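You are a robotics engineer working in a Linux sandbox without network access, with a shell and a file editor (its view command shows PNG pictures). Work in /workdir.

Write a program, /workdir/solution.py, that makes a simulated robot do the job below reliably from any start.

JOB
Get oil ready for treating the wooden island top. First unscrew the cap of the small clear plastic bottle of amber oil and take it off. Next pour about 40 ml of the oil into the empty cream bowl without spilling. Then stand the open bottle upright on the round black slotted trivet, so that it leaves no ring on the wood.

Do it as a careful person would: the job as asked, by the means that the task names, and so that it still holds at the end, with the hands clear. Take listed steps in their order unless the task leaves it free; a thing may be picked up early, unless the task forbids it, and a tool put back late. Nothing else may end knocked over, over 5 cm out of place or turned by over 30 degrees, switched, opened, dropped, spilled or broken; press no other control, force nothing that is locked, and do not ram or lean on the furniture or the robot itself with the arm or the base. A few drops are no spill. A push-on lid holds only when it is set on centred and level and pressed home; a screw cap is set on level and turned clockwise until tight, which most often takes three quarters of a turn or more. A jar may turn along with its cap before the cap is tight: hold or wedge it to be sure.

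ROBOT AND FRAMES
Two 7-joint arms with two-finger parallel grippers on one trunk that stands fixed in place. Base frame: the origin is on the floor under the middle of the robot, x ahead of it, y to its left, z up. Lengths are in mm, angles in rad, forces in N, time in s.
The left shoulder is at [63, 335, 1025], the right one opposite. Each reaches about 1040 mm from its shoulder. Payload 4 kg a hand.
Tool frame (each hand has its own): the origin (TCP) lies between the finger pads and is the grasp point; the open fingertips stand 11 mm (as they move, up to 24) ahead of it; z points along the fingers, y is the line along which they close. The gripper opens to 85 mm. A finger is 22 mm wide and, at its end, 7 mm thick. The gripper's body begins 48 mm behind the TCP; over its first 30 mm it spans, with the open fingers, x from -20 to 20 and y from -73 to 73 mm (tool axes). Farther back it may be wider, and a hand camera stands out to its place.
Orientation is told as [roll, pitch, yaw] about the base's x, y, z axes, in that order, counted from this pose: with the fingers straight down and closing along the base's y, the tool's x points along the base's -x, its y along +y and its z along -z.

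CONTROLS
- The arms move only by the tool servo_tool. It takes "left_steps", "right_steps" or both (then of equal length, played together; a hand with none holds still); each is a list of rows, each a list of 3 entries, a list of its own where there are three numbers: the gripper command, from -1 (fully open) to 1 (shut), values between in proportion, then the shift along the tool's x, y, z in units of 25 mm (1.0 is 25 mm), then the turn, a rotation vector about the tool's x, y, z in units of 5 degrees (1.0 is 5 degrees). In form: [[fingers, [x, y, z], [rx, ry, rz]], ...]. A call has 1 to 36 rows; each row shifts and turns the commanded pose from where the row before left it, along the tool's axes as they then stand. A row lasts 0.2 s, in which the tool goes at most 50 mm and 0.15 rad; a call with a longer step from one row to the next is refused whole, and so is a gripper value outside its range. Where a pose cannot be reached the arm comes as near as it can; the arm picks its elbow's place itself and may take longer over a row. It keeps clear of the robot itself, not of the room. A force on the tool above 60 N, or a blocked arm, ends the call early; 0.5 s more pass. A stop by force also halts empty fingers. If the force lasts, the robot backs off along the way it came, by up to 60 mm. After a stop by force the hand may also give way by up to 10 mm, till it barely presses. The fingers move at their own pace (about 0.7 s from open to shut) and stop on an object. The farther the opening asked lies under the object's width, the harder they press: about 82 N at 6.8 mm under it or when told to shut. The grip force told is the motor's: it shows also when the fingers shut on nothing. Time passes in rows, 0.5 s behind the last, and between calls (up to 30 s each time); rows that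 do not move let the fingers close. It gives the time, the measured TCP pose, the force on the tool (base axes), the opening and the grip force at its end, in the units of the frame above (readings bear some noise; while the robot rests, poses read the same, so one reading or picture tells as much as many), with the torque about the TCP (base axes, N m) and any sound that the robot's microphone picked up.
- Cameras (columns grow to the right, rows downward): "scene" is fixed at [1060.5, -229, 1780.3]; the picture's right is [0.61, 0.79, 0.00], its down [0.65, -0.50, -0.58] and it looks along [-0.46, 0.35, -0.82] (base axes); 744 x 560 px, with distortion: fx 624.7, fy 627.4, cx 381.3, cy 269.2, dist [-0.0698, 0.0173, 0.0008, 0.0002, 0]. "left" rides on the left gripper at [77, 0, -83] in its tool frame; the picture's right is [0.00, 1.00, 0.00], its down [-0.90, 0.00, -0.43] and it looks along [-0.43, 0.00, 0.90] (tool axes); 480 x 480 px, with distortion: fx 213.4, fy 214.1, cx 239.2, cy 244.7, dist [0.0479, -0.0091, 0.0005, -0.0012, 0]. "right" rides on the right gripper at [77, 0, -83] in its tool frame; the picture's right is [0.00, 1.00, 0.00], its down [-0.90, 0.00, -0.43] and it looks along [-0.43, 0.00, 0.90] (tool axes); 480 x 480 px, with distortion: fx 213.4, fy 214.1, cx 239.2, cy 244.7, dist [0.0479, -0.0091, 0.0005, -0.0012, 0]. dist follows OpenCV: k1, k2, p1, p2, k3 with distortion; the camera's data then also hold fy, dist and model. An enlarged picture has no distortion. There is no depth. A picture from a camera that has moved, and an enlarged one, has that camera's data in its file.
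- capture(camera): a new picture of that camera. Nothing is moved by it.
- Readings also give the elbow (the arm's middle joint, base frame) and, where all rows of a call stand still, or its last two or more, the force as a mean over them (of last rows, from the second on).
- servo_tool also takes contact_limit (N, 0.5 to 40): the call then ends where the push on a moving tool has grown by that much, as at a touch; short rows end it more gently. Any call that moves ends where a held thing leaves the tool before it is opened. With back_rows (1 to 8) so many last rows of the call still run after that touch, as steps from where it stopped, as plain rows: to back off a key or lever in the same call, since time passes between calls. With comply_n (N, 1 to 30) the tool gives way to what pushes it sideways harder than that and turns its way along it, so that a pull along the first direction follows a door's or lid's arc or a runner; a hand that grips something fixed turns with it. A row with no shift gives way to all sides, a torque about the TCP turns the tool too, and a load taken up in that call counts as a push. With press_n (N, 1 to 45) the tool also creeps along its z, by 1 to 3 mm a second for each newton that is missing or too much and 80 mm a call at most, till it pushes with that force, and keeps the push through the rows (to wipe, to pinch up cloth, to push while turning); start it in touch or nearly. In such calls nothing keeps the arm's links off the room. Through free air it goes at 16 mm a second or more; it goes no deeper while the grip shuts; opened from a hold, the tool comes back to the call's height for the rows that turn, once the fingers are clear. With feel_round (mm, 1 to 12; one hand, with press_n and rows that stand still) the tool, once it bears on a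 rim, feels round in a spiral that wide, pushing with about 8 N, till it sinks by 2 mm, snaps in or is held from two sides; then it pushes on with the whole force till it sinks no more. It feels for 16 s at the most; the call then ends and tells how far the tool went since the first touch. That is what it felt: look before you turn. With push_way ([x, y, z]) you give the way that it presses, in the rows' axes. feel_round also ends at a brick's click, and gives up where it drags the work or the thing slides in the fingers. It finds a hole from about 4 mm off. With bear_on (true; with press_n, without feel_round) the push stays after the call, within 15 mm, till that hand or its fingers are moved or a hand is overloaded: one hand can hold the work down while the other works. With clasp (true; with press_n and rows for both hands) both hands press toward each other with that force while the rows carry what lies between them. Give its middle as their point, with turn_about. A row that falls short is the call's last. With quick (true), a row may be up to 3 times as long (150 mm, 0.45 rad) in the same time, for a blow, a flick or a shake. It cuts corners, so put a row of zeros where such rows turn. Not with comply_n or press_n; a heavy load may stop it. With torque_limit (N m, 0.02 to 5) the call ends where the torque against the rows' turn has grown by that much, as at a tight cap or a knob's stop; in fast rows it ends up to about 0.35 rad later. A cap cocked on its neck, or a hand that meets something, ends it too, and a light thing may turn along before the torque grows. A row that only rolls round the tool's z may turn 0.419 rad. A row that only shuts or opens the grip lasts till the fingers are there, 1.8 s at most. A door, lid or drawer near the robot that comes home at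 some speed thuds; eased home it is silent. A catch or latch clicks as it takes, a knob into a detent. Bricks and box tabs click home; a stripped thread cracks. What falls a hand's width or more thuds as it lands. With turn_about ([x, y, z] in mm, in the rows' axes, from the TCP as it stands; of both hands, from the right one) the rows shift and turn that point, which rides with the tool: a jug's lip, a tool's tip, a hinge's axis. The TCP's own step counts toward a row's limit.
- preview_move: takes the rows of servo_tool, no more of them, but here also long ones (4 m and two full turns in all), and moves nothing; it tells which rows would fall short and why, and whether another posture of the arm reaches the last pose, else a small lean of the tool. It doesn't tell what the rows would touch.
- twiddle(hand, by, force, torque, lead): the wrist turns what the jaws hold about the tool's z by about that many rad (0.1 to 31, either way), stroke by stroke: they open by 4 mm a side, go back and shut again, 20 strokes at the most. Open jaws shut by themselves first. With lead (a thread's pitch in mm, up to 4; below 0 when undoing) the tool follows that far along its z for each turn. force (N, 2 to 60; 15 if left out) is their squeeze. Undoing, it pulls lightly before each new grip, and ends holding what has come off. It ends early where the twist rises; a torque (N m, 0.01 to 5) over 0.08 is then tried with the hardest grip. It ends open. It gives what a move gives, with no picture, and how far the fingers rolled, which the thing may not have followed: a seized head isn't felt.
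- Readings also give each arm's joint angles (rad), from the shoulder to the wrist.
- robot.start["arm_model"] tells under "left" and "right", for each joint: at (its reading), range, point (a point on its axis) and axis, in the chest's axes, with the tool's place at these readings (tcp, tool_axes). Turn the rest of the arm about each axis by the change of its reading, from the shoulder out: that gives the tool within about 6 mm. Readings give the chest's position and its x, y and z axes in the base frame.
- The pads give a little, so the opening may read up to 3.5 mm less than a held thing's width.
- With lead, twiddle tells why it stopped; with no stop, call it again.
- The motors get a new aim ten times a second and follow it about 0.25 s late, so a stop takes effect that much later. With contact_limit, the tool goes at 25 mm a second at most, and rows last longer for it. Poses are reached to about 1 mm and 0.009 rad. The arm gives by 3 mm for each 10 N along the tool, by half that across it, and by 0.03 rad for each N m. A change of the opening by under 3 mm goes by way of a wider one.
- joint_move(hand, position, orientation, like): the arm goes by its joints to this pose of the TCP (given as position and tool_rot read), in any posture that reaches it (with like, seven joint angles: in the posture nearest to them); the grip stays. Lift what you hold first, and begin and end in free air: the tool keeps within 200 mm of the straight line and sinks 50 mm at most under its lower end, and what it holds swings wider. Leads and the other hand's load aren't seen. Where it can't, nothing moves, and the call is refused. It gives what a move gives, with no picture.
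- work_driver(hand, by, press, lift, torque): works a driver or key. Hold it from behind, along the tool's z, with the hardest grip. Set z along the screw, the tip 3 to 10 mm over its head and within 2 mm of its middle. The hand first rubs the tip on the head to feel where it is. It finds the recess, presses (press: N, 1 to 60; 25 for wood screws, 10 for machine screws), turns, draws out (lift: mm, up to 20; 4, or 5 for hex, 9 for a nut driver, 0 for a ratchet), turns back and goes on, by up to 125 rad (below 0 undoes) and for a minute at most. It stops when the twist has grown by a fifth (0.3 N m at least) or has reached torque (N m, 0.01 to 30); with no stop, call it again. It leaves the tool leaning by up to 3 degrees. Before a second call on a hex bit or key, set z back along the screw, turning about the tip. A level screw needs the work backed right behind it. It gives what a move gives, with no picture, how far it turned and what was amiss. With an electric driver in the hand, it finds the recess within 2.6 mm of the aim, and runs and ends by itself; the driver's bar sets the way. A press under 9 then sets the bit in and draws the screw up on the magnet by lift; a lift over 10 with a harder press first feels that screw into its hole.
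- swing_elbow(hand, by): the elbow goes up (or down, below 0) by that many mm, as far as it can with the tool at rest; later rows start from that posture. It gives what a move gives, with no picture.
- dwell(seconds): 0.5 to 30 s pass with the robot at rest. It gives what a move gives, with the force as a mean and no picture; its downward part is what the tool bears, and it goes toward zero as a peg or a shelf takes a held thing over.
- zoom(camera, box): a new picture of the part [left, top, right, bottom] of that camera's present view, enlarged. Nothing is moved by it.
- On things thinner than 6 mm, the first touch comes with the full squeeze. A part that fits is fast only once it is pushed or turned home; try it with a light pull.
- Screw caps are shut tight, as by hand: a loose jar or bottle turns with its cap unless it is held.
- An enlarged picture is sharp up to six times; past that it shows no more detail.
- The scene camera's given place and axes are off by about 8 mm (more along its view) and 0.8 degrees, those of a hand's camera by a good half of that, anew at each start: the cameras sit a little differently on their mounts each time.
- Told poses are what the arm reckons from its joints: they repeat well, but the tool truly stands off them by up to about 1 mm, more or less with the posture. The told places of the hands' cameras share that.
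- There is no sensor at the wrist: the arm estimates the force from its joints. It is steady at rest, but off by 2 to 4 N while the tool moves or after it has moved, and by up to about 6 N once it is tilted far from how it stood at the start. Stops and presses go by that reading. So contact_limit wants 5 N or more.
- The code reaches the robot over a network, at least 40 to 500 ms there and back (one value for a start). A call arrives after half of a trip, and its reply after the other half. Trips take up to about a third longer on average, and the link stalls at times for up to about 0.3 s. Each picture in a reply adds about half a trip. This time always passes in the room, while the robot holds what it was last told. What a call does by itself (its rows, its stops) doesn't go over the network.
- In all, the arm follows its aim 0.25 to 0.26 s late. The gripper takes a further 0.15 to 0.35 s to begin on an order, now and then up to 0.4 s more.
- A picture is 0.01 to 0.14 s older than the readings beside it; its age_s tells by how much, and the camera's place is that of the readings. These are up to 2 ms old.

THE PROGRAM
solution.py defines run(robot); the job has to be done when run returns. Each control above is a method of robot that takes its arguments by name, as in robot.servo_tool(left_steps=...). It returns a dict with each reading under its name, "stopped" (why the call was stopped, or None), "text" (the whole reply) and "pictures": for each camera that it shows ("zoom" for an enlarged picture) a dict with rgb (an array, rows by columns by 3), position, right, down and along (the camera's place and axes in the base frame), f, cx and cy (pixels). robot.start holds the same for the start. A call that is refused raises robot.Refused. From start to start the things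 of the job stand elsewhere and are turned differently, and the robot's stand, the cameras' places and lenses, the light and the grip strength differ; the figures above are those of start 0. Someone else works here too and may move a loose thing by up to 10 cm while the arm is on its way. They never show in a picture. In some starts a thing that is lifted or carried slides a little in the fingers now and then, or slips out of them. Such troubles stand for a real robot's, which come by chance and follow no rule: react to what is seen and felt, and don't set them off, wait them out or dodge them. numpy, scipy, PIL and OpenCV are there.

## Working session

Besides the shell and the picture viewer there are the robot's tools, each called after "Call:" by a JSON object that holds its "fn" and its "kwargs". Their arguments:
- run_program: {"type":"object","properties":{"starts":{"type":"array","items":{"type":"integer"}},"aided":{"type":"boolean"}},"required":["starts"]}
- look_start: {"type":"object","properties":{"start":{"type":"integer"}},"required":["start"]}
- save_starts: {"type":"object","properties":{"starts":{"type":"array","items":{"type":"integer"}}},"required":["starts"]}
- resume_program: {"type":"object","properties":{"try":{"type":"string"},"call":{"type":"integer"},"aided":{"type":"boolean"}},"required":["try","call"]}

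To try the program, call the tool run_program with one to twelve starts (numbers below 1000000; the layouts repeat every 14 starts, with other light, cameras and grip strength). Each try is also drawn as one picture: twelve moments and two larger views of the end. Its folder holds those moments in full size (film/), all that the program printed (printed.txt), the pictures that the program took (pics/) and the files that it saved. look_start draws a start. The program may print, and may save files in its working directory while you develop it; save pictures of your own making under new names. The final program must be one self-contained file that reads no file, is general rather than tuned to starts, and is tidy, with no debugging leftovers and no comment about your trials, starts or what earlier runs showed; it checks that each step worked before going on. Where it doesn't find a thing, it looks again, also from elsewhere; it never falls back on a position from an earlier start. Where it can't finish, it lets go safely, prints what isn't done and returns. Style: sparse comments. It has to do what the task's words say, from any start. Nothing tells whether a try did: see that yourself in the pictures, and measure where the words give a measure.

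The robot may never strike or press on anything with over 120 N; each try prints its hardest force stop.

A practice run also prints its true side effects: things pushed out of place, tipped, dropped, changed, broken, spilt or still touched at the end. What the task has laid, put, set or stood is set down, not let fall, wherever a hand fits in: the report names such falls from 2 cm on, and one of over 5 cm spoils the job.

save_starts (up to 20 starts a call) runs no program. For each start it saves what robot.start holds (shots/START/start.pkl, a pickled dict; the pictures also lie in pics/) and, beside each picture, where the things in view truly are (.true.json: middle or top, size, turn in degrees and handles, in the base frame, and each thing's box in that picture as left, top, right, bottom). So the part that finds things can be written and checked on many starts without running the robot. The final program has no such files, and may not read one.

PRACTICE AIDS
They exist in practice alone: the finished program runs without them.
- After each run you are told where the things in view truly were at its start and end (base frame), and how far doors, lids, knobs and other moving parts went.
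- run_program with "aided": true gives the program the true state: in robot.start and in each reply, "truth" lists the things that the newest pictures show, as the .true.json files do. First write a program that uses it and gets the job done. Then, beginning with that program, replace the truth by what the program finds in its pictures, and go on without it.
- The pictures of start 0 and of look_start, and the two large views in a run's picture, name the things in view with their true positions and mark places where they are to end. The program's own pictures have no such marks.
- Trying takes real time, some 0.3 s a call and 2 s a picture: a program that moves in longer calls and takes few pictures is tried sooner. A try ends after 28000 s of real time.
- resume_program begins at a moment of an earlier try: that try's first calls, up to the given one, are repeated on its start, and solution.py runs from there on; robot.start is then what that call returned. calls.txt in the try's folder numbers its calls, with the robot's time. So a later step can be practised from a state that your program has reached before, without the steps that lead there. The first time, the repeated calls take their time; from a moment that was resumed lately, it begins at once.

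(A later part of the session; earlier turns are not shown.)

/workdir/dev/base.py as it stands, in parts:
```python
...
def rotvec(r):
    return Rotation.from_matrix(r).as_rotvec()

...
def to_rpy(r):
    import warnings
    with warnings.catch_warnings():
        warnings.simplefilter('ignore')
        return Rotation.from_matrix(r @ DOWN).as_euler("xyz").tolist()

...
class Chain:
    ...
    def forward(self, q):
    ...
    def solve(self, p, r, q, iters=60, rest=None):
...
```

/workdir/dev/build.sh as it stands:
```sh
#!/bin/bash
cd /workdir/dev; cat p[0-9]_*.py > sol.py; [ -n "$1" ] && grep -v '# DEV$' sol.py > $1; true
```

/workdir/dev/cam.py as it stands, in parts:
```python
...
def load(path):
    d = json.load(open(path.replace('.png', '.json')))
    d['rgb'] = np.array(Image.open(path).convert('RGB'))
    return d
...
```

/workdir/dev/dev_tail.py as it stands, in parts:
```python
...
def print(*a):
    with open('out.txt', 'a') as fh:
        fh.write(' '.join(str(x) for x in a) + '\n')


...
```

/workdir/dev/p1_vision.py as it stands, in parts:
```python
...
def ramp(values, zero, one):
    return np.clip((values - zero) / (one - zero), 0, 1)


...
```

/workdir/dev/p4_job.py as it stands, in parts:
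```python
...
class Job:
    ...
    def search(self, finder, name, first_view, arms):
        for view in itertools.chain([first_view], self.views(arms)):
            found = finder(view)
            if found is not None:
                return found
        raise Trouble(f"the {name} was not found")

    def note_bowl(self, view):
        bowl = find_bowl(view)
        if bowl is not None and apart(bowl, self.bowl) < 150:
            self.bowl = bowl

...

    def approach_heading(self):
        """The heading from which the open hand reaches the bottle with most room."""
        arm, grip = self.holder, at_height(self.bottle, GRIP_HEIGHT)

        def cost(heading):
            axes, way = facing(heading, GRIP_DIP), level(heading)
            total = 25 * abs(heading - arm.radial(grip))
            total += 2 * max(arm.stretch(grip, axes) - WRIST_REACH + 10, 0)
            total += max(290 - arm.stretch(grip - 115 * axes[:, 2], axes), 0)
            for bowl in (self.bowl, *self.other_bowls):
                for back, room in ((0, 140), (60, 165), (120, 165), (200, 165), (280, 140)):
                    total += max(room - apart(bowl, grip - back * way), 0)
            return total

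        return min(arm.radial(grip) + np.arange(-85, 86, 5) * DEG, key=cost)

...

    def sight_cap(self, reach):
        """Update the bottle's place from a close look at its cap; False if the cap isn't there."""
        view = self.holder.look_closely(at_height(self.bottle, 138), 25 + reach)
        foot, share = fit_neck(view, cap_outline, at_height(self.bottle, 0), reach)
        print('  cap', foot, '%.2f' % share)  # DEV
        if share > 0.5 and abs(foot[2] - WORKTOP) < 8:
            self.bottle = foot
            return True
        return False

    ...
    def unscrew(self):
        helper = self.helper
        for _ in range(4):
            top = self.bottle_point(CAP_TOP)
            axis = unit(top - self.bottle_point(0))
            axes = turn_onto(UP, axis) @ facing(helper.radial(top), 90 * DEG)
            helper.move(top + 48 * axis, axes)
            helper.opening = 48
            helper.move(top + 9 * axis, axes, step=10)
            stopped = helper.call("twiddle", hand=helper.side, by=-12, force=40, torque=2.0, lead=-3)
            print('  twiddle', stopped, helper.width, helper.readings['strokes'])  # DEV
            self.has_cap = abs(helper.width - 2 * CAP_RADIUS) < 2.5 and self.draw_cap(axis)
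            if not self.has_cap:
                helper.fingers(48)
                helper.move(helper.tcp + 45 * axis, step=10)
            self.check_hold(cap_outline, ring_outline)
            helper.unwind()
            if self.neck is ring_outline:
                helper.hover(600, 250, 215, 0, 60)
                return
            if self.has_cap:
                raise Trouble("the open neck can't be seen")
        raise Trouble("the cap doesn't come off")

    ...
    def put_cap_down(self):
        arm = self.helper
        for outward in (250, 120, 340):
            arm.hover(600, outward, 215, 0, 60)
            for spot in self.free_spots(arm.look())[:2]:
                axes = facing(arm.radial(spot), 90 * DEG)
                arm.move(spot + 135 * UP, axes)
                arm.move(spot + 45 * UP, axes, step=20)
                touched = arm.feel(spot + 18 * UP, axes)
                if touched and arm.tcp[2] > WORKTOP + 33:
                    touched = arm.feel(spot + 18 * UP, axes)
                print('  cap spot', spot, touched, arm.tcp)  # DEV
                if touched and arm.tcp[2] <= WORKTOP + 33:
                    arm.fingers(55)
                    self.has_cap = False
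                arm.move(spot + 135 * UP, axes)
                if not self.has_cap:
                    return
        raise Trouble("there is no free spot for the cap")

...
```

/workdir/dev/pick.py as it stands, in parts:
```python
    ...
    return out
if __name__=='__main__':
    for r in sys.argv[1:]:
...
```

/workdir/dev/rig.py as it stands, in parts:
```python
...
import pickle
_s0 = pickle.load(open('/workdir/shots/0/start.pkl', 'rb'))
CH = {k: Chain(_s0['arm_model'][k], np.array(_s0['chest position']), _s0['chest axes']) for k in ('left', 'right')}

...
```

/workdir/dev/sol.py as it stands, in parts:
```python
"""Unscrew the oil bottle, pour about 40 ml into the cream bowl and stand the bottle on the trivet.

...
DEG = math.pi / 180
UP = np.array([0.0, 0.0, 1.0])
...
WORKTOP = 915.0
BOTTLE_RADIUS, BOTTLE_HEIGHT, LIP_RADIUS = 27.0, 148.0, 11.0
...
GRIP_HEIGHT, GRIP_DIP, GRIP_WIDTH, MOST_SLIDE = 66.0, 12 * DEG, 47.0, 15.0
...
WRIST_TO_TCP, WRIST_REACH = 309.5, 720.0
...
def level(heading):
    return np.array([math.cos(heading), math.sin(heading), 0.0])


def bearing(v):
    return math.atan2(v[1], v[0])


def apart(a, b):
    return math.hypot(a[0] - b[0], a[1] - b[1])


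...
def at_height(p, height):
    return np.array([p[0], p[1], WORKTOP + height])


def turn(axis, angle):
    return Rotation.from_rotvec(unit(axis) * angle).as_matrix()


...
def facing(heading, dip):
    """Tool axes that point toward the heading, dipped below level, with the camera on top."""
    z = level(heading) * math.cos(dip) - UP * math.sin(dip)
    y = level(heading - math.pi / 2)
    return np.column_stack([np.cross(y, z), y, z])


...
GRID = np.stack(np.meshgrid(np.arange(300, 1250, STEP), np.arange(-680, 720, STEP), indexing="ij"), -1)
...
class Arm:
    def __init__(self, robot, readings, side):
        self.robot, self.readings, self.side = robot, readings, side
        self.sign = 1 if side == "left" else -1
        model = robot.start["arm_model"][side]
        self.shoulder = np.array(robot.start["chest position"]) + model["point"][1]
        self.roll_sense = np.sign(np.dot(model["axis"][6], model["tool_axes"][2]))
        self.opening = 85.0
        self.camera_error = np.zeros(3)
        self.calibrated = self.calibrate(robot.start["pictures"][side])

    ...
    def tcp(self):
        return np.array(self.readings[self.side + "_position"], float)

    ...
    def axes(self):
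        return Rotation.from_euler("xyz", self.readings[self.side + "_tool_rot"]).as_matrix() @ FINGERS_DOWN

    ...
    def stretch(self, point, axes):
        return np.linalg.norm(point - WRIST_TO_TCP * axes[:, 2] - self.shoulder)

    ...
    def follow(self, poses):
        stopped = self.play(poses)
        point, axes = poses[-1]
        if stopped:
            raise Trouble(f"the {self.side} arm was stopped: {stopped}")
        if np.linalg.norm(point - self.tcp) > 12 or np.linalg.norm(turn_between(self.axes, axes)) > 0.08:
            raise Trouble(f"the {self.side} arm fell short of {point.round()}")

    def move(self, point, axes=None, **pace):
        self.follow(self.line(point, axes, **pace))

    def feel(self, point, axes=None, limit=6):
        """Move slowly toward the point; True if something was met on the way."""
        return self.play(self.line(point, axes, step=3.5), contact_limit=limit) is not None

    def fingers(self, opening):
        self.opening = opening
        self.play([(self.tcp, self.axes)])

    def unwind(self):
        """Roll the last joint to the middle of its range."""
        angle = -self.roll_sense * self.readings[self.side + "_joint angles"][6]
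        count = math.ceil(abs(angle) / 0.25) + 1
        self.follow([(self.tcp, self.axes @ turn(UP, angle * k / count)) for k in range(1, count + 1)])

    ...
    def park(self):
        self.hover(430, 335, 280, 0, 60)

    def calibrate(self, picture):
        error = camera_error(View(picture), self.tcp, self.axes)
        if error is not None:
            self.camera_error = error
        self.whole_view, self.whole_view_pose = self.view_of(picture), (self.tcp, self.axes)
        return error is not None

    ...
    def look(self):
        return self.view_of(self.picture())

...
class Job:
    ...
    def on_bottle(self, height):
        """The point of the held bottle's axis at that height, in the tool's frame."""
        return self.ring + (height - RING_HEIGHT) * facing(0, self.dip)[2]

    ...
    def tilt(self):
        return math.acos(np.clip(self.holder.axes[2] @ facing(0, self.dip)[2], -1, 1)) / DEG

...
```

```bash
cd /workdir/dev; grep -v 'zoom\|capture' ../runs/015_start23/log.txt | cut -c1-170 | head -40; echo; grep 'right' ../runs/015_start15/log.txt | grep -v 'zoom\|capture\|dwell' | cut -c1-150 | head -40
```

```text
1 servo_tool t=3.6 left [337.1, 167.3, 1194.0] q=[0.546, 0.028, 0.023, 1.358, -0.003, 1.756, -0.003] F=[0.9, 0.3, 0.5] w=85.3 None | []
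2 servo_tool t=7.0 right [330.6, -180.1, 1193.8] q=[0.504, 0.002, 0.009, 1.384, -0.005, 1.756, 0.005] F=[-1.4, 1.1, -0.2] w=85.3 None | []
3 servo_tool t=9.7 right [429.5, -335.2, 1195.9] q=[0.323, -0.251, 0.236, 1.717, 0.112, 1.148, -0.098] F=[-0.4, 1.5, 0.2] w=85.3 None | []
4 servo_tool t=13.2 left [518.6, -23.4, 1129.5] q=[1.026, 0.187, 0.449, 2.283, 0.157, -0.677, -0.182] F=[2.4, -1.1, 1.9] w=85.3 None | []
5 servo_tool t=14.0 left [518.8, -23.2, 1129.5] q=[1.026, 0.188, 0.447, 2.283, 0.155, -0.681, -0.18] F=[2.7, -0.6, 2.1] w=85.3 None | []
6 servo_tool t=16.9 left [354.2, 10.3, 1129.6] q=[1.843, 0.171, 0.319, 2.157, -1.782, -1.251, 0.869] F=[0.2, -0.5, 0.3] w=85.3 None | []
8 servo_tool t=22.1 left [457.0, 120.2, 1130.0] q=[2.03, -1.257, 1.119, 2.133, 0.812, 0.511, 0.258] F=[3.5, 1.0, 1.7] w=85.3 None | []
11 servo_tool t=25.0 left [464.4, 109.3, 1006.6] q=[2.059, -1.456, 1.525, 2.29, 1.086, 0.187, 0.375] F=[3.1, 0.5, 1.9] w=85.3 None | []
13 servo_tool t=26.7 left [484.9, 45.2, 991.2] q=[2.285, -1.246, 1.806, 2.26, 1.08, -0.194, 0.358] F=[2.8, -0.4, 1.2] w=85.3 None | []
15 servo_tool t=28.1 left [499.6, -2.9, 980.1] q=[2.464, -1.169, 1.929, 2.201, 0.991, -0.325, 0.38] F=[2.5, 1.3, -0.9] w=85.3 None | []
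17 servo_tool t=30.3 left [499.8, -2.5, 980.3] q=[2.464, -1.169, 1.929, 2.203, 0.99, -0.326, 0.38] F=[2.6, 1.7, -1.0] w=53.2 None | []
19 servo_tool t=31.8 left [498.5, -2.6, 1011.0] q=[2.433, -1.124, 1.841, 2.196, 0.969, -0.265, 0.33] F=[2.0, 1.0, -1.2] w=53.2 None | []
21 servo_tool t=34.1 left [499.1, -2.2, 1076.0] q=[2.367, -1.075, 1.627, 2.147, 0.929, -0.093, 0.232] F=[2.0, 0.8, -2.5] w=53.2 None | []
23 servo_tool t=37.7 left [649.4, -39.1, 1075.8] q=[3.04, -0.86, 2.197, 2.08, -0.099, -1.145, 0.972] F=[0.7, 0.1, -2.4] w=53.2 None | []
25 servo_tool t=41.3 right [611.9, -59.1, 1202.3] q=[0.469, 0.574, 0.065, 0.607, -0.059, 1.649, 0.03] F=[-1.7, 0.9, 1.4] w=85.3 None | []
26 servo_tool t=42.7 right [622.5, -53.4, 1163.5] q=[0.471, 0.572, 0.061, 0.74, -0.056, 1.52, 0.033] F=[0.9, 0.8, 0.5] w=48.3 None | []
27 twiddle t=69.8 right [623.6, -53.3, 1173.7] q=[0.288, 0.607, -0.452, 0.696, 0.305, 1.555, 2.679] F=[-0.3, 0.6, -0.1] w=29.2 it has come off its thread and is still hel
28 servo_tool t=73.0 right [611.2, -59.7, 1217.5] q=[0.323, 0.614, -0.443, 0.529, 0.314, 1.71, 2.704] F=[-1.0, 0.5, 0.7] w=29.2 None | []
30 servo_tool t=77.2 right [612.2, -60.1, 1217.5] q=[0.543, 0.586, 0.291, 0.543, -0.204, 1.703, 0.175] F=[-1.1, 2.4, 0.1] w=28.9 None | []
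31 servo_tool t=79.2 right [599.7, -250.2, 1131.1] q=[0.552, 0.195, 0.442, 1.515, -0.021, 0.929, -0.129] F=[0.2, 3.1, 0.0] w=28.9 None | []
32 servo_tool t=84.0 left [666.3, 374.0, 1079.8] q=[2.026, -0.726, 1.946, 2.274, -0.017, -0.791, 0.689] F=[1.5, 0.0, -1.3] w=52.1 None | []
34 servo_tool t=85.5 right [600.3, -249.9, 1130.1] q=[0.555, 0.199, 0.443, 1.513, -0.014, 0.93, -0.141] F=[0.3, 1.9, -0.5] w=28.9 None | []
36 servo_tool t=88.4 right [623.0, -19.5, 1049.4] q=[0.543, 0.949, 0.248, 0.335, -0.208, 1.869, 0.058] F=[-2.0, -0.1, -0.8] w=28.9 None | []
37 servo_tool t=90.0 right [624.3, -19.9, 960.6] q=[0.576, 0.902, 0.237, 0.724, -0.187, 1.531, 0.096] F=[-0.2, 0.2, 0.7] w=28.9 None | []
38 servo_tool t=92.4 right [624.9, -20.5, 938.8] q=[0.581, 0.906, 0.234, 0.787, -0.185, 1.463, 0.093] F=[-1.9, 1.5, 2.1] w=28.9 stopped in row 8 (right hand): the force o
39 servo_tool t=93.8 right [625.0, -20.5, 938.7] q=[0.579, 0.908, 0.234, 0.785, -0.185, 1.463, 0.093] F=[-1.5, 1.8, 1.2] w=54.8 None | []
40 servo_tool t=95.2 right [623.0, -19.8, 1049.3] q=[0.541, 0.935, 0.227, 0.365, -0.188, 1.848, 0.049] F=[0.4, 0.5, -1.1] w=54.8 None | []
41 servo_tool t=98.8 right [432.3, -336.2, 1196.4] q=[0.532, -0.267, 0.387, 1.714, 0.176, 1.157, -0.15] F=[-1.3, 1.4, 0.8] w=84.8 None | []
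42 servo_tool t=103.0 right [638.6, 17.3, 1186.1] q=[0.56, 0.283, 0.113, 1.484, -0.394, 0.471, 0.44] F=[-0.7, 2.1, -0.3] w=84.8 None | []
45 servo_tool t=104.3 left [673.8, 374.4, 1081.0] q=[2.051, -0.733, 1.96, 2.257, -0.028, -0.803, 0.696] F=[0.5, 0.7, -2.7] w=52.1 None | []
47 servo_tool t=110.3 left [757.1, 309.6, 1053.4] q=[2.82, -0.468, 2.78, 1.777, -0.091, -0.093, 1.541] F=[0.7, -1.2, -1.7] w=51.6 None | []
50 servo_tool t=112.8 left [762.2, 310.1, 1044.3] q=[2.829, -0.492, 2.791, 1.775, -0.026, -0.117, 1.604] F=[2.0, 1.1, -0.6] w=51.6 None | []
51 servo_tool t=114.5 left [763.9, 311.1, 1039.7] q=[2.826, -0.503, 2.789, 1.778, 0.003, -0.131, 1.627] F=[0.9, 1.2, -2.8] w=51.6 None | []
52 dwell t=119.1 right [638.6, 17.5, 1186.1] q=[0.56, 0.283, 0.113, 1.484, -0.394, 0.471, 0.44] F=[-1.0, 1.3, 1.1] w=84.8 None | []
54 servo_tool t=120.9 left [766.7, 310.5, 1039.0] q=[2.861, -0.504, 2.829, 1.77, 0.01, -0.133, 1.649] F=[1.4, 0.8, -2.1] w=51.6 None | []
55 dwell t=125.5 right [638.6, 17.5, 1186.1] q=[0.56, 0.283, 0.113, 1.484, -0.394, 0.471, 0.44] F=[-1.1, -0.1, 0.8] w=84.8 None | []
57 servo_tool t=127.4 left [769.4, 309.4, 1040.6] q=[2.836, -0.511, 2.8, 1.765, 0.049, -0.136, 1.67] F=[1.6, 0.4, -1.4] w=51.6 None | []
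58 dwell t=132.0 right [638.6, 17.4, 1186.1] q=[0.56, 0.283, 0.113, 1.484, -0.394, 0.471, 0.44] F=[-0.5, 0.7, 0.0] w=84.8 None | []
60 dwell t=136.8 right [638.6, 17.4, 1186.1] q=[0.56, 0.283, 0.113, 1.484, -0.394, 0.471, 0.44] F=[-0.9, 0.6, 0.3] w=84.8 None | []
62 dwell t=141.6 right [638.6, 17.4, 1186.1] q=[0.56, 0.283, 0.113, 1.484, -0.394, 0.471, 0.44] F=[-0.6, 0.6, 0.1] w=84.8 None | []

2 servo_tool t=6.7 right [359.7, -110.5, 1194.0] q=[0.824, 0.15, 0.248, 1.222, -0.038, 1.777, 0.044] F=[-0.4, 0.2, 0.6] w=85.1 None | []
3 servo_tool t=9.4 right [431.2, -334.5, 1195.1] q=[0.613, -0.281, 0.431, 1.723, 0.211, 1.157, -0.194] F=[-0.6, 0.9, 0.4] w=85.1 None | []
25 servo_tool t=37.2 right [615.4, -60.0, 1201.8] q=[0.562, 0.585, 0.33, 0.604, -0.223, 1.66, 0.094] F=[-0.7, -0.4, 0.6] w=85.1 None | []
26 servo_tool t=38.6 right [624.0, -53.3, 1165.2] q=[0.599, 0.579, 0.37, 0.742, -0.243, 1.534, 0.115] F=[0.1, 0.3, 0.6] w=48.5 None | []
27 twiddle t=65.7 right [621.5, -52.4, 1174.5] q=[0.354, 0.579, -0.262, 0.717, 0.169, 1.532, 2.724] F=[-1.2, 0.0, -0.2] w=29.3 it has come off its thr
28 servo_tool t=68.9 right [607.9, -59.2, 1217.8] q=[0.37, 0.581, -0.26, 0.564, 0.175, 1.681, 2.737] F=[0.0, 1.2, -0.8] w=29.3 None | []
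30 servo_tool t=73.1 right [607.7, -59.0, 1218.3] q=[0.579, 0.571, 0.375, 0.578, -0.26, 1.693, 0.155] F=[-0.4, -0.1, 0.7] w=29.3 None | []
31 servo_tool t=75.3 right [599.5, -250.8, 1129.8] q=[0.616, 0.199, 0.524, 1.52, -0.042, 0.927, -0.113] F=[0.4, 1.2, 0.8] w=29.3 None | []
34 servo_tool t=82.3 right [599.8, -250.0, 1129.9] q=[0.613, 0.201, 0.52, 1.518, -0.049, 0.927, -0.108] F=[0.7, 0.3, 0.4] w=29.3 None | []
36 servo_tool t=89.5 right [714.1, -240.9, 1048.0] q=[0.176, 1.087, 1.768, 0.045, -1.751, 2.049, 0.014] F=[0.3, 0.4, 1.2] w=29.3 None | []
37 servo_tool t=91.2 right [717.3, -240.2, 961.7] q=[0.403, 1.213, 1.679, 0.546, -1.461, 1.943, 0.326] F=[-0.1, -0.3, 0.6] w=29.3 None | []
38 servo_tool t=93.8 right [715.5, -239.7, 938.5] q=[0.456, 1.223, 1.614, 0.668, -1.379, 1.868, 0.393] F=[-0.9, -0.4, 2.3] w=29.3 stopped in row 9 (ri
39 servo_tool t=95.2 right [715.5, -239.6, 938.3] q=[0.456, 1.223, 1.614, 0.668, -1.379, 1.868, 0.393] F=[-1.2, -0.5, 1.6] w=55.3 None | []
40 servo_tool t=97.7 right [714.3, -240.3, 1048.5] q=[0.173, 1.082, 1.555, 0.047, -1.536, 2.042, 0.024] F=[0.2, -1.6, 0.3] w=55.3 None | []
41 servo_tool t=101.1 right [433.2, -332.8, 1200.5] q=[1.485, 0.588, 2.45, 1.7, -0.782, 1.562, 0.859] F=[0.0, 1.4, 0.4] w=85.1 None | []
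42 servo_tool t=105.0 right [654.3, 61.1, 1185.1] q=[1.272, 0.796, 1.642, 1.381, -1.578, 1.19, 1.005] F=[-0.8, 0.3, -0.1] w=85.1 None | []
102 servo_tool t=239.3 right [431.4, -336.4, 1194.7] q=[1.513, 0.578, 2.468, 1.737, -0.782, 1.529, 0.883] F=[-0.1, 0.8, 0.3] w=85.1 None | []
105 servo_tool t=247.1 right [670.9, -228.6, 1184.7] q=[1.101, 0.538, 1.656, 1.665, -1.377, 1.037, 1.176] F=[-1.1, -0.1, 0.3] w=85.1 None | []
```

```bash
cd /workdir/dev; python3 - <<'EOF'
import re
s=open('p4_job.py').read()
old=s[s.index("    def approach_heading(self):"):s.index("    def sight_cap(self, reach):")]
new='''    def approach_heading(self, so_far=None):
        """The heading from which the open hand reaches the bottle with most room."""
        arm, grip = self.holder, at_height(self.bottle, GRIP_HEIGHT)

        def cost(heading):
            axes, way = facing(heading, GRIP_DIP), level(heading)
            toward_chest = arm.sign * (heading - arm.radial(grip))
            total = max(75 * toward_chest, -25 * toward_chest) - 20 * (heading == so_far)
            total += 2 * max(arm.stretch(grip, axes) - WRIST_REACH + 10, 0)
            total += max(290 - arm.stretch(grip - 115 * axes[:, 2], axes), 0)
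            for bowl in (self.bowl, *self.other_bowls):
                for back, room in ((0, 140), (60, 165), (120, 165), (200, 165), (280, 140)):
                    total += max(room - apart(bowl, grip - back * way), 0)
            return total

        headings = list(arm.radial(grip) + np.arange(-85, 86, 5) * DEG)
        return min(headings if so_far is None else headings + [so_far], key=cost)

    def face_bottle(self):
        """Hover behind the bottle till it is seen where it was expected; returns the hand's heading."""
        arm, heading = self.holder, self.approach_heading()
        for _ in range(4):
            arm.move(at_height(arm.tcp, max(arm.tcp[2] - WORKTOP, 215)))
            if arm.axes[2, 2] < -0.5 or abs(heading - bearing(arm.axes[:, 2])) > 40 * DEG:
                # Passing in line with the arm keeps wrist and shoulder from flipping over.
                radial, distance = arm.radial(self.bottle), max(apart(self.bottle, arm.shoulder) - 130, 580)
                arm.move(at_height(arm.shoulder + distance * level(radial), 215), facing(radial, GRIP_DIP))
            arm.move(at_height(self.bottle, 215) - 130 * level(heading), facing(heading, 18 * DEG))
            view, expected, faced = arm.look(), self.bottle, heading
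            self.note_bowl(view)
            self.bottle = self.search(find_bottle, "bottle", view, [self.helper])
            print('  lookout', self.bottle, '%.0f %.0f' % (heading / DEG, arm.radial(self.bottle) / DEG), self.bowl)  # DEV
            if self.helper.tcp[0] > 450:
                self.helper.park()
            heading = self.approach_heading(faced)
            if apart(expected, self.bottle) < 50 and abs(heading - faced) < 12 * DEG:
                break
        return heading

'''
s=s.replace(old,new)
old=s[s.index("                axes = facing(arm.radial(spot), 90 * DEG)"):s.index("                if not self.has_cap:\n                    return")]
new='''                axes, leaning = facing(arm.radial(spot), 90 * DEG), facing(arm.radial(spot), 75 * DEG)
                arm.move(spot + 135 * UP, leaning)
                arm.move(spot + 45 * UP, axes, step=20)
                touched = arm.feel(spot + 18 * UP, axes)
                if touched and arm.tcp[2] > WORKTOP + 33:
                    touched = arm.feel(spot + 18 * UP, axes)
                print('  cap spot', spot, touched, arm.tcp)  # DEV
                if touched and arm.tcp[2] <= WORKTOP + 33:
                    arm.fingers(55)
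                    self.has_cap = False
                arm.follow([(spot + 45 * UP, axes)])
                arm.move(spot + 135 * UP, leaning)
'''
s=s.replace(old,new)
open('p4_job.py','w').write(s)
EOF
sed -i 's/                arm.follow(\[(spot + 45 \* UP, axes)\])/                arm.move(spot + 45 * UP, axes)/' p4_job.py
grep -n "def read_pool" -A62 p2_fit.py
```

```text
166:def read_pool(view, bowl):
167-    """Millilitres in the bowl (None if the pool's edge isn't clear), and whether oil still stirs them."""
168-    def edge(radius, x=0.0, y=0.0):
169-        return hoop(view.eye, bowl + [x, y, 14.7 + 0.72 * (radius - 39.8)], radius)
170-
171-    def along(image, radii):
172-        return view.pick(image, view.project([edge(radius)[:, 0] for radius in radii]))
173-
174-    tint = np.median(along(view.yellow, range(18, 30))) - np.median(along(view.yellow, range(56, 62)))
175-    if tint < 0.08:
176-        return 0.0, False
177-    radii, blue = np.arange(26, 58, 0.25), view.log[..., 2]
178-    rise = np.percentile(gaussian_filter1d(along(blue, radii), 4, axis=0, order=1), 45, axis=1)
179-    outermost = radii[np.flatnonzero((rise > 0.6 * rise.max()) & (rise >= np.roll(rise, 1)))[-1]]
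180-    (radius, _, _), share = fit_outline(view, -blue, lambda n: edge(*n), [outermost, 0, 0], [2, 0.7, 0.7], 2.5, 0.05)
181-    millilitres = max(24.5 + 0.796e-3 * (radius ** 3 - 39.8 ** 3), 1.0)
182-    print('   pool r %.2f (%.2f) share %.2f tint %.2f' % (radius, outermost, share, tint))  # DEV
183-    return millilitres if share > 0.35 else None, tint > 0.33 + 0.02 * (radius - 35)
```

```bash
cd /workdir/runs; for d in 014_* 015_*; do grep -A1 '  pool' $d/out.txt | awk '/pool/{r=$3;t=$8;s=$6} / tilt /{if(r<37.5) printf "%s/%s%s ", r,t,substr($4,1,1)} END{print ""}'; done | cut -c1-220
```

```text
34.38/0.36T 35.15/0.44T 35.44/0.49T 35.67/0.47T 
35.80/0.54T 37.18/0.57T 
35.65/0.49T 37.03/0.52T 

34.19/0.30F 34.56/0.38T 34.56/0.42T 34.56/0.43T 34.58/0.43T 34.60/0.43T 34.60/0.43T 34.56/0.43T 34.55/0.43T 34.57/0.43T 
34.31/0.35T 34.66/0.37T 36.23/0.16F 36.23/0.17F 
34.52/0.42T 35.19/0.51T 36.74/0.27F 36.74/0.27F 
34.14/0.36T 34.42/0.44T 34.64/0.46T 34.62/0.47T 34.61/0.47T 34.64/0.46T 34.63/0.46T 34.63/0.46T 34.62/0.47T 34.64/0.46T 
34.11/0.27F 34.39/0.31F 34.46/0.33T 35.71/0.13F 35.72/0.13F 35.72/0.46T 36.96/0.49T 
34.51/0.38T 35.19/0.45T 
34.57/0.40T 35.23/0.49T 35.32/0.54T 37.34/0.21F 37.34/0.21F 
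34.50/0.31F 34.78/0.17F 34.80/0.16F 37.30/0.65T 
34.30/0.29F 34.50/0.33T 34.54/0.34T 34.50/0.34T 34.54/0.34T 34.55/0.34T 34.54/0.34T 34.52/0.34T 34.51/0.34T 34.53/0.34T 
34.54/0.41T 35.29/0.52T 37.05/0.20F 37.07/0.20F 
34.24/0.33T 34.36/0.41T 35.76/0.21F 35.81/0.18F 
```

```bash
cd /workdir/dev; cat > kin.py <<'EOF'
"""Kinematic dry run of the job with perfect vision."""
import sys, pickle, math, numpy as np, types, io, contextlib, warnings
import base, sol
from sol import *
warnings.simplefilter('ignore')
np.set_printoptions(precision=1, suppress=True, linewidth=200)
START = pickle.load(open('/workdir/shots/0/start.pkl', 'rb'))
LAY = [(705,40,792,242,817,-116),(791,75,742,266,829,-95),(865,-81,758,234,836,-236),(653,59,807,292,864,-102),(752,-106,930,343,945,-219),(758,-54,685,187,940,-305),(660,202,853,378,674,-98),(792,56,768,413,771,-254),(661,11,793,387,821,-220),(500,-2,746,212,661,-223),(682,154,692,314,740,-76),(634,-63,916,249,789,-28),(693,-14,792,234,778,-250),(834,206,670,338,780,-33)]

class Fake:
    class Refused(Exception): pass
    def __init__(self):
        self.start = START
        self.ch = {s: base.Chain(START['arm_model'][s], np.array(START['chest position']), START['chest axes']) for s in ('left', 'right')}
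        self.q = {s: np.array(START[s + '_joint angles'], float) for s in self.ch}
        self.w = {s: 85.0 for s in self.ch}
        self.log = {s: [] for s in self.ch}
        self.trace = []
    def reply(self, stopped=None):
        r = {'stopped': stopped, 'time': 0, 'strokes': 3}
        for s in self.ch:
            p, R, _, _ = self.ch[s].forward(self.q[s])
            r[s + '_position'] = p; r[s + '_tool_rot'] = base.to_rpy(R); r[s + '_joint angles'] = self.q[s].copy(); r[s + '_width'] = self.w[s]
        return r
    def ik(self, s, p, R):
        c, q = self.ch[s], self.q[s]
        for _ in range(12):
            tp, tr, pts, axs = c.forward(q)
            e = np.r_[(p - tp) / 300, base.rotvec(R @ tr.T)]
            if np.abs(e).max() < 5e-4: break
            j = np.vstack([np.cross(axs, tp - pts).T / 300, axs.T])
            dq = j.T @ np.linalg.solve(j @ j.T + 1e-3 * np.eye(6), e)
            q = np.clip(q + dq * min(1, 0.2 / np.abs(dq).max()), c.lo, c.hi)
        self.q[s] = q
        self.log[s].append(q)
    def servo_tool(self, left_steps=None, right_steps=None, contact_limit=None):
        s = 'left' if left_steps else 'right'
        p, R, _, _ = self.ch[s].forward(self.q[s])
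        stopped = None
        for g, d, r in left_steps or right_steps:
            if np.linalg.norm(d) > 2 or np.linalg.norm(r) * 5 * DEG > (0.419 if np.hypot(r[0], r[1]) < 1e-3 else 0.15): raise self.Refused('long row')
            p = p + R @ np.array(d) * 25; R = R @ Rotation.from_rotvec(np.array(r) * 5 * DEG).as_matrix()
            self.ik(s, p, R)
            o = (1 - g) * 42.5
            self.w[s] = 53.0 if abs(o - 47) < 0.1 else 29.5 if o < 30 else 24.5 if abs(o - 18) < .1 else o
            if contact_limit and (R @ np.array(d))[2] < 0:
                j = self.job
                if s == j.holder.side and j.ring is not None and (p + R @ j.on_bottle(0))[2] < WORKTOP + (18 if apart(p, j.trivet) < 90 else 0): stopped = 'touch'; break
                if s == j.helper.side and p[2] < WORKTOP + 24: stopped = 'touch'; break
        self.trace.append((s, p.round(), self.q[s].round(2)))
        return self.reply(stopped)
    def twiddle(self, hand, **k):
        self.q[hand][6] = 2.7; self.w[hand] = 29.5; self.job.off = True
        return self.reply('off')
    def dwell(self, seconds): return self.reply()

Arm.calibrate = lambda self, pic: (setattr(self, 'whole_view', None), True)[1]
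Arm.look = lambda self: None
Arm.look_closely = lambda self, p, r: None
class _V:
    def wood(self): return None
sol.View = lambda *a: None
sol.find_any_bowls = lambda v: []
sol.seen_mean = lambda *a, **k: np.ones(GRID.shape[:2])
sol.fit_neck = lambda v, o, spot, r: (spot, 1.0)

class Dry(Job):
    off = False
    def search(self, finder, name, view, arms): return self.truth[name].copy()
    def note_bowl(self, view): pass
    def check_hold(self, *o):
        if self.off: self.neck = ring_outline
        return True
    def sight_cap(self, reach): return True
    def sight(self, fitter, place): return None, place
    def settled_pool(self): return max(self.tilt() - 81, 0) * 8.5
    def free_spots(self, view): return Job.free_spots(self, _V())
sol.read_pool = lambda *a: None

def dry(lay):
    robot = Fake(); job = Dry(robot); robot.job = job
    job.truth = {n: at_height(lay[2 * i:2 * i + 2], 0) for i, n in enumerate(('bottle', 'cream bowl', 'trivet'))}
    msg = ''
    with contextlib.redirect_stdout(io.StringIO()):
        try:
            for step in (job.survey, job.fetch_bottle, job.open_bottle, job.pour, job.stand_on_trivet):
                step()
        except (Trouble, Fake.Refused) as t:
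            msg = step.__name__ + ': ' + str(t)
    return robot, job, msg

def summary(robot, job):
    out = []
    for a in (job.holder, job.helper):
        q = np.array(robot.log[a.side])[14:]
        out.append('%s %s q2>%.1f q4 %.1f-%.1f q6 %.1f' % (a.side[0], abs(q)[:, [0, 2, 4, 6]].max(0), q[:, 1].min(), q[:, 3].min(), q[:, 3].max(), abs(q[:, 5]).max()))
    return ' | '.join(out)

def one(k):
    rng = np.random.default_rng(k)
    a, b, c = rng.integers(0, 14, 3)
    while True:
        lay = np.r_[LAY[a][:2], LAY[b][2:4], LAY[c][4:]] + rng.normal(0, 35, 6)
        if apart(lay[:2], lay[2:4]) > 150 and apart(lay[:2], lay[4:]) > 140: break
        a, b, c = rng.integers(0, 14, 3)
    robot, job, msg = dry(lay)
    q = np.array(robot.log[job.holder.side])[14:]
    return k, lay.round(), msg, summary(robot, job), abs(q)[:, [0, 2, 4, 6]].max()

if __name__ == '__main__':
    if len(sys.argv) == 1:
        for i, lay in enumerate(LAY):
            robot, job, msg = dry(np.array(lay, float))
            print(i, summary(robot, job), msg)
    else:
        import multiprocessing
        res = multiprocessing.Pool().map(one, range(int(sys.argv[1])))
        bad = [r for r in res if r[2] or r[4] > 2.5]
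        print(len([r for r in res if r[2]]), 'failed of', len(res))
        for r in bad[:25]: print(r[0], r[1], r[2], r[3][:50])
EOF
./build.sh; nproc; time python3 kin.py
```

```text
2
0 l [0.9 0.6 1.5 0.6] q2>-0.1 q4 1.3-2.4 q6 1.5 | r [3.  2.1 0.7 2.7] q2>-0.6 q4 0.6-1.9 q6 1.7 
1 l [0.6 0.5 0.7 0.9] q2>-0.0 q4 1.3-2.3 q6 1.5 | r [2.1 1.7 1.  2.7] q2>-0.4 q4 0.6-1.9 q6 1.7 
2 l [0.6 0.3 1.  0.6] q2>0.1 q4 0.9-2.3 q6 1.5 | r [1.8 1.5 1.  2.7] q2>-0.5 q4 0.6-1.9 q6 1.7 
3 l [0.8 0.5 1.3 0.9] q2>-0.1 q4 1.4-2.4 q6 1.5 | r [3.1 2.1 0.8 2.7] q2>-0.8 q4 0.6-1.9 q6 1.7 pour: the right arm fell short of [ 729.   88. 1186.]
4 l [0.6 0.6 1.1 0.9] q2>0.0 q4 0.3-2.1 q6 1.5 | r [2.3 1.8 1.1 2.7] q2>-0.7 q4 0.6-1.9 q6 1.7 
5 r [0.8 0.5 0.7 1.1] q2>-0.0 q4 1.3-2.2 q6 1.3 | l [0.8 1.4 0.6 2.7] q2>-0.3 q4 0.6-2.1 q6 1.7 
6 l [0.7 0.4 2.2 1.1] q2>-0.1 q4 1.4-2.4 q6 1.5 | r [1.7 1.2 0.9 2.7] q2>-0.5 q4 0.6-2.1 q6 1.7 
7 l [0.6 0.5 0.9 0.7] q2>-0.0 q4 1.1-2.3 q6 1.5 | r [1.7 1.2 0.9 2.7] q2>-0.5 q4 0.6-1.9 q6 1.7 
8 l [0.9 0.7 1.5 0.8] q2>-0.1 q4 1.0-2.4 q6 1.5 | r [2.2 2.6 1.1 2.7] q2>-0.4 q4 0.6-1.9 q6 1.7 
9 l [1.  0.7 1.7 0.8] q2>-0.1 q4 1.4-2.4 q6 1.6 | r [1.8 1.4 1.  2.7] q2>-0.6 q4 0.6-2.1 q6 1.7 
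10 l [1.1 0.7 1.3 0.8] q2>-0.1 q4 1.4-2.5 q6 1.5 | r [1.8 1.4 1.  2.7] q2>-0.5 q4 0.6-1.9 q6 1.7 
11 l [1.  0.6 2.1 1.4] q2>-0.1 q4 1.1-2.4 q6 1.5 | r [2.3 2.6 0.9 2.7] q2>-0.4 q4 0.6-1.9 q6 1.7 
12 l [0.9 0.6 1.5 0.6] q2>-0.1 q4 1.1-2.3 q6 1.5 | r [3.  2.1 0.8 2.7] q2>-0.6 q4 0.6-1.9 q6 1.7 
13 l [0.7 0.6 1.2 1. ] q2>-0.1 q4 1.4-2.5 q6 1.5 | r [2.  1.6 1.  2.7] q2>-0.5 q4 0.6-1.9 q6 1.7 
real	0m5.743s
user	0m5.503s
sys	0m0.304s
```

```bash
cd /workdir/dev; python3 - <<'EOF'
from kin import *
robot, job, msg = dry(np.array(LAY[12], float))
for s,p,q in robot.trace:
    if s=='right': print(p,q)
EOF
grep 'right' ../runs/015_start26/log.txt | grep -v 'zoom\|capture\|dwell' | cut -d' ' -f5-14
```

```text
[ 363.  -96. 1194.] [ 0.8  0.2  0.2  1.2 -0.   1.8  0.1]
[ 430. -335. 1195.] [ 0.6 -0.3  0.4  1.7  0.2  1.2 -0.2]
[ 613.  -58. 1202.] [ 0.6  0.6  0.4  0.6 -0.3  1.7  0.1]
[ 624.  -53. 1165.] [ 0.6  0.6  0.4  0.7 -0.3  1.5  0.1]
[ 612.  -59. 1208.] [ 0.6  0.6  0.4  0.6 -0.3  1.7  2.7]
[ 611.  -59. 1208.] [ 0.7  0.6  0.8  0.6 -0.5  1.7  0.1]
[ 600. -250. 1130.] [ 1.   0.3  1.   1.5 -0.3  0.9  0.1]
[ 600. -250. 1130.] [ 1.   0.3  1.   1.5 -0.3  0.9  0.1]
[ 300.   52. 1050.] [ 1.5  0.2  0.7  1.7 -0.2  1.   0.2]
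[300.  52. 960.] [ 1.4  0.5  0.6  1.6 -0.3  1.1  0.3]
[300.  52. 936.] [ 1.4  0.5  0.6  1.7 -0.3  1.1  0.3]
[300.  52. 936.] [ 1.4  0.5  0.6  1.7 -0.3  1.1  0.3]
[300.  52. 960.] [ 1.4  0.5  0.6  1.6 -0.3  1.1  0.3]
[ 300.   52. 1050.] [ 1.6  0.2  0.7  1.7 -0.2  1.   0.2]
[ 430. -335. 1195.] [ 1.2 -0.4  0.7  1.7  0.5  1.3 -0.5]
[ 698.   37. 1186.] [ 3.  -0.6  2.1  1.3  0.7  0.6 -0.2]
[ 430. -335. 1195.] [ 1.2 -0.4  0.7  1.7  0.5  1.3 -0.5]
[ 595. -369. 1186.] [ 1.5 -0.5  1.2  1.9  0.8  0.5 -0.4]
[328.0, -183.8, 1193.7] q=[0.559, -0.009, 0.061, 1.396, 0.002, 1.756, -0.003]
[430.2, -335.0, 1194.1] q=[0.384, -0.253, 0.288, 1.719, 0.119, 1.148, -0.101]
[608.2, -56.3, 1203.1] q=[0.545, 0.522, 0.094, 0.714, 0.031, 1.557, -0.003]
[621.3, -53.0, 1166.6] q=[0.536, 0.52, 0.087, 0.84, 0.03, 1.422, 0.003]
[615.3, -52.7, 1175.1] q=[0.298, 0.555, -0.487, 0.81, 0.398, 1.484, 2.791]
[599.1, -57.1, 1217.7] q=[0.328, 0.541, -0.487, 0.684, 0.401, 1.614, 2.812]
[598.9, -56.8, 1217.4] q=[0.606, 0.503, 0.216, 0.705, -0.037, 1.581, 0.182]
[600.1, -249.7, 1128.9] q=[0.482, 0.192, 0.358, 1.518, 0.0, 0.92, -0.147]
[600.4, -250.1, 1130.2] q=[0.487, 0.199, 0.36, 1.503, 0.009, 0.939, -0.161]
[684.1, -351.9, 1051.4] q=[0.063, 0.846, 0.375, 0.559, -0.281, 1.761, 0.112]
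[683.6, -351.4, 959.8] q=[0.103, 0.84, 0.36, 0.874, -0.265, 1.461, 0.148]
[684.0, -352.6, 938.9] q=[0.105, 0.852, 0.356, 0.918, -0.267, 1.405, 0.145]
[683.7, -352.7, 938.9] q=[0.099, 0.855, 0.353, 0.909, -0.271, 1.415, 0.148]
[683.5, -352.4, 1049.0] q=[0.056, 0.85, 0.349, 0.557, -0.262, 1.763, 0.096]
[429.4, -335.0, 1195.2] q=[0.314, -0.257, 0.23, 1.724, 0.108, 1.138, -0.089]
[692.6, 32.1, 1186.5] q=[0.433, 0.422, -0.007, 1.274, -0.358, 0.553, 0.449]
[431.3, -336.4, 1193.4] q=[0.36, -0.257, 0.276, 1.73, 0.112, 1.131, -0.093]
[575.2, -364.9, 1184.6] q=[0.702, -0.143, 0.834, 1.911, -0.328, 0.436, 0.534]
```

```bash
cd /workdir/dev; python3 - <<'EOF'
s=open('kin.py').read()
s=s.replace("""        for _ in range(12):
            tp, tr, pts, axs = c.forward(q)
            e = np.r_[(p - tp) / 300, base.rotvec(R @ tr.T)]
            if np.abs(e).max() < 5e-4: break
""","""        for it in range(12):
            tp, tr, pts, axs = c.forward(q)
            e = np.r_[(p - tp) / 300, base.rotvec(R @ tr.T)]
            if np.abs(e).max() < 5e-4 and it: break
""").replace("""            q = np.clip(q + dq""","""            if it == 0:
                n = np.linalg.svd(j)[2][-1]
                dq = dq - np.clip(0.04 * (n @ (q * [1, 0, 1, 0, .3, 0, .3])), -0.04, 0.04) * n
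            q = np.clip(q + dq""").replace("np.ones(GRID.shape[:2])","1.0 * (GRID[..., 0] > 610) * (1 + 1e-5 * GRID[..., 0])")
open('kin.py','w').write(s)
EOF
python3 kin.py; time python3 kin.py 400
```

```text
0 l [0.8 0.4 1.1 0.6] q2>-0.1 q4 1.3-2.4 q6 1.5 | r [0.6 0.3 0.6 2.7] q2>-0.3 q4 0.6-1.7 q6 1.7 
1 l [0.5 0.4 0.9 0.8] q2>-0.0 q4 1.3-2.3 q6 1.5 | r [0.6 0.3 0.5 2.7] q2>-0.3 q4 0.6-1.7 q6 1.7 
2 l [0.6 0.2 1.  0.7] q2>0.1 q4 0.9-2.3 q6 1.5 | r [0.6 0.3 0.7 2.7] q2>-0.3 q4 0.6-1.7 q6 1.7 
3 l [0.8 0.4 1.3 0.9] q2>-0.1 q4 1.1-2.4 q6 1.5 | r [0.6 0.3 0.6 2.7] q2>-0.3 q4 0.6-1.7 q6 1.7 
4 l [0.6 0.5 0.9 1.1] q2>0.0 q4 0.3-2.1 q6 1.5 | r [0.6 0.3 0.7 2.7] q2>-0.3 q4 0.6-1.7 q6 1.7 
5 r [0.6 0.3 0.8 0.9] q2>-0.0 q4 1.3-2.2 q6 1.3 | l [0.5 0.3 0.1 2.7] q2>-0.3 q4 0.6-2.1 q6 1.7 
6 l [0.6 0.4 1.5 0.9] q2>-0.1 q4 1.4-2.4 q6 1.5 | r [0.6 0.3 0.3 2.7] q2>-0.3 q4 0.6-2.0 q6 1.7 
7 l [0.6 0.3 1.1 0.6] q2>-0.0 q4 1.1-2.3 q6 1.5 | r [0.6 0.4 0.6 2.7] q2>-0.3 q4 0.6-1.9 q6 1.7 
8 l [0.9 0.4 1.2 0.8] q2>-0.1 q4 1.0-2.4 q6 1.5 | r [0.6 0.4 0.7 2.7] q2>-0.3 q4 0.6-1.7 q6 1.7 
9 l [1.  0.5 1.7 0.9] q2>-0.1 q4 1.4-2.4 q6 1.5 | r [0.6 0.3 0.2 2.7] q2>-0.4 q4 0.6-2.1 q6 1.7 
10 l [1.1 0.4 1.3 0.9] q2>-0.1 q4 1.4-2.5 q6 1.5 | r [0.6 0.4 0.3 2.7] q2>-0.3 q4 0.6-1.9 q6 1.7 
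11 l [1.  0.5 0.9 1.1] q2>-0.1 q4 1.1-2.4 q6 1.5 | r [0.6 0.3 0.4 2.7] q2>-0.3 q4 0.6-1.7 q6 1.7 
12 l [0.7 0.3 1.1 0.6] q2>-0.1 q4 1.1-2.3 q6 1.5 | r [0.6 0.4 0.7 2.7] q2>-0.3 q4 0.6-1.9 q6 1.7 
13 l [0.5 0.5 1.3 1. ] q2>-0.0 q4 1.4-2.5 q6 1.5 | r [0.6 0.4 0.4 2.7] q2>-0.3 q4 0.6-1.8 q6 1.7 
18 failed of 400
4 [ 740.  177.  613.  338.  756. -245.] open_bottle: the left arm fell short of [ 512.  482. 1081.] l [1.  0.5 1.  0.7] q2>-0.1 q4 1.4-2.5 q6 1.5 | r 
57 [ 687.  174.  887.  267.  971. -257.] stand_on_trivet: the trivet is out of reach l [0.6 0.5 1.3 0.9] q2>-0.1 q4 1.2-2.4 q6 1.5 | r 
60 [ 893. -125.  885.  381.  981. -244.] stand_on_trivet: the trivet is out of reach l [0.6 0.5 1.  0.9] q2>0.1 q4 0.9-2.2 q6 1.6 | r [
104 [ 478.   -2.  916.  251. 1021. -229.] stand_on_trivet: the trivet is out of reach l [1.1 0.5 1.8 1.1] q2>-0.1 q4 1.1-2.3 q6 1.6 | r 
121 [ 662.   21.  844.  408.  974. -314.] stand_on_trivet: the trivet is out of reach l [0.9 0.4 1.1 0.8] q2>-0.1 q4 1.1-2.4 q6 1.5 | r 
130 [ 656.  161.  855.  428.  944. -300.] stand_on_trivet: the trivet is out of reach l [0.6 0.4 1.5 0.9] q2>-0.1 q4 1.2-2.3 q6 1.5 | r 
152 [ 473.    3.  785.  307.  931. -401.] pour: the right arm fell short of [ 858.  242. 1045.] r [1.  0.5 1.8 1.6] q2>-0.1 q4 0.0-2.3 q6 1.5 | l 
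160 [ 672.   46.  763.  333.  996. -311.] pour: the right arm fell short of [ 837.  270. 1044.] r [0.7 0.4 0.5 1.6] q2>-0.1 q4 0.0-2.3 q6 1.3 | l 
164 [ 717. -128.  621.  338.  863. -115.] open_bottle: the left arm fell short of [ 520.  482. 1081.] l [0.6 0.2 0.7 0.3] q2>0.0 q4 1.4-2.5 q6 1.5 | r [
177 [ 460.   -6.  884.  371.  957. -274.] stand_on_trivet: the trivet is out of reach l [1.1 0.6 1.8 0.9] q2>-0.1 q4 1.2-2.3 q6 1.6 | r 
179 [ 877.  199.  856.  427.  960. -279.] stand_on_trivet: the trivet is out of reach l [0.6 0.4 1.  0.8] q2>-0.0 q4 1.2-2.2 q6 1.5 | r 
202 [ 827.  -95.  890.  396.  971. -283.] stand_on_trivet: the trivet is out of reach l [0.6 0.5 1.  0.9] q2>0.1 q4 1.2-2.2 q6 1.5 | r [
258 [ 638.   -2.  788.  346.  945. -295.] stand_on_trivet: the trivet is out of reach l [0.9 0.4 1.1 0.8] q2>-0.1 q4 1.2-2.4 q6 1.5 | r 
276 [ 641.   53.  910.  228.  926. -341.] stand_on_trivet: the trivet is out of reach l [0.8 0.5 1.3 1. ] q2>-0.1 q4 1.1-2.4 q6 1.5 | r 
361 [ 649.  230.  734.  361.  953. -304.] pour: the right arm fell short of [ 812.  302. 1044.] r [0.7 0.4 0.4 1.6] q2>0.1 q4 0.0-2.0 q6 1.4 | l [
371 [ 804.  186.  981.  347.  932. -329.] stand_on_trivet: the trivet is out of reach l [0.5 0.6 0.7 1.4] q2>-0.1 q4 0.7-2.2 q6 1.5 | r 
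373 [631. -22. 598. 328. 811. -70.] open_bottle: the left arm fell short of [ 500.  474. 1081.] l [0.9 0.4 1.1 0.8] q2>-0.1 q4 1.4-2.5 q6 1.5 | r 
387 [ 813.  -50.  836.  371.  952. -318.] stand_on_trivet: the trivet is out of reach l [0.6 0.3 1.1 0.6] q2>0.0 q4 1.1-2.2 q6 1.5 | r [
real	1m18.607s
user	2m31.268s
sys	0m3.011s
```

```bash
cd /workdir/dev; grep -n "def ramp" -A4 p1_vision.py p2_fit.py | head; python3 - <<'EOF'
from kin import *
robot=Fake(); job=Dry(robot); job.holder=arm=job.arms[1]; job.ring=np.array([64.,0,-13]); 
def pouring(self, tilt, wa):
        arm = self.holder
        way = level(-arm.sign * wa * DEG)
        axes = turn(np.cross(UP, way), tilt * DEG) @ facing(0, self.dip)
        spin = turn(UP, arm.radial(self.bowl) + arm.sign * 0.08 - bearing(axes[:, 2]))
        lip_on_tool = self.on_bottle(BOTTLE_HEIGHT) + LIP_RADIUS * facing(0, self.dip).T @ way
        height = max(125, 100 + 148 * math.cos(tilt * DEG) + 16 * math.sin(tilt * DEG) - 0.7 * max(tilt - 55, 0))
        lip = at_height(self.bowl, height) - spin @ way * (15 + 150 * ramp(tilt, 50, 0))
        return lip - spin @ axes @ lip_on_tool, spin @ axes
job.bowl=at_height(arm.shoulder+1000*level(0.7),0)
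for wa in (60,70,75,80,85,90):
    out=[]
    for t in (0,30,50,70,80,88):
        p,R=pouring(job,t,wa)
        pts=[p+R@[x,y,z] for x in(-11,11) for y in(-35,35) for z in(20,-10)]+[p+R@[x,y,z] for x in(-20,20) for y in(-62,62) for z in(-30,-48,-78)]+[p+R@[-58,y,z] for y in(-30,30) for z in(-88,-126)]+[p+R@[100,y,z] for y in(-25,25) for z in(-80,-115)]
        c=min(math.hypot(max(apart(q,job.bowl)-75.4,0),max(q[2]-WORKTOP-67,0)) for q in pts)
        out.append('%d:%.0f/%.0f/%.0f'%(t,arm.stretch(p,R),c,min(q[2] for q in pts)-WORKTOP))
    print(wa,*out)
EOF
```

```text
p1_vision.py:9:def ramp(values, zero, one):
p1_vision.py-10-    return np.clip((values - zero) / (one - zero), 0, 1)
p1_vision.py-11-
p1_vision.py-12-
p1_vision.py-13-class View:
60 0:622/104/128 30:700/75/138 50:745/57/124 70:762/34/96 80:765/18/81 88:770/29/92
70 0:650/104/128 30:703/75/136 50:727/53/119 70:734/33/89 80:734/11/73 88:737/19/85
75 0:665/104/128 30:705/71/134 50:720/49/115 70:724/29/85 80:723/7/69 88:725/15/81
80 0:680/101/128 30:708/68/131 50:715/45/112 70:716/26/81 80:715/3/65 88:716/11/77
85 0:695/98/128 30:712/64/127 50:711/43/110 70:710/23/78 80:710/0/61 88:710/8/74
90 0:710/96/128 30:716/62/122 50:709/40/107 70:708/20/75 80:707/0/58 88:708/5/71
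```

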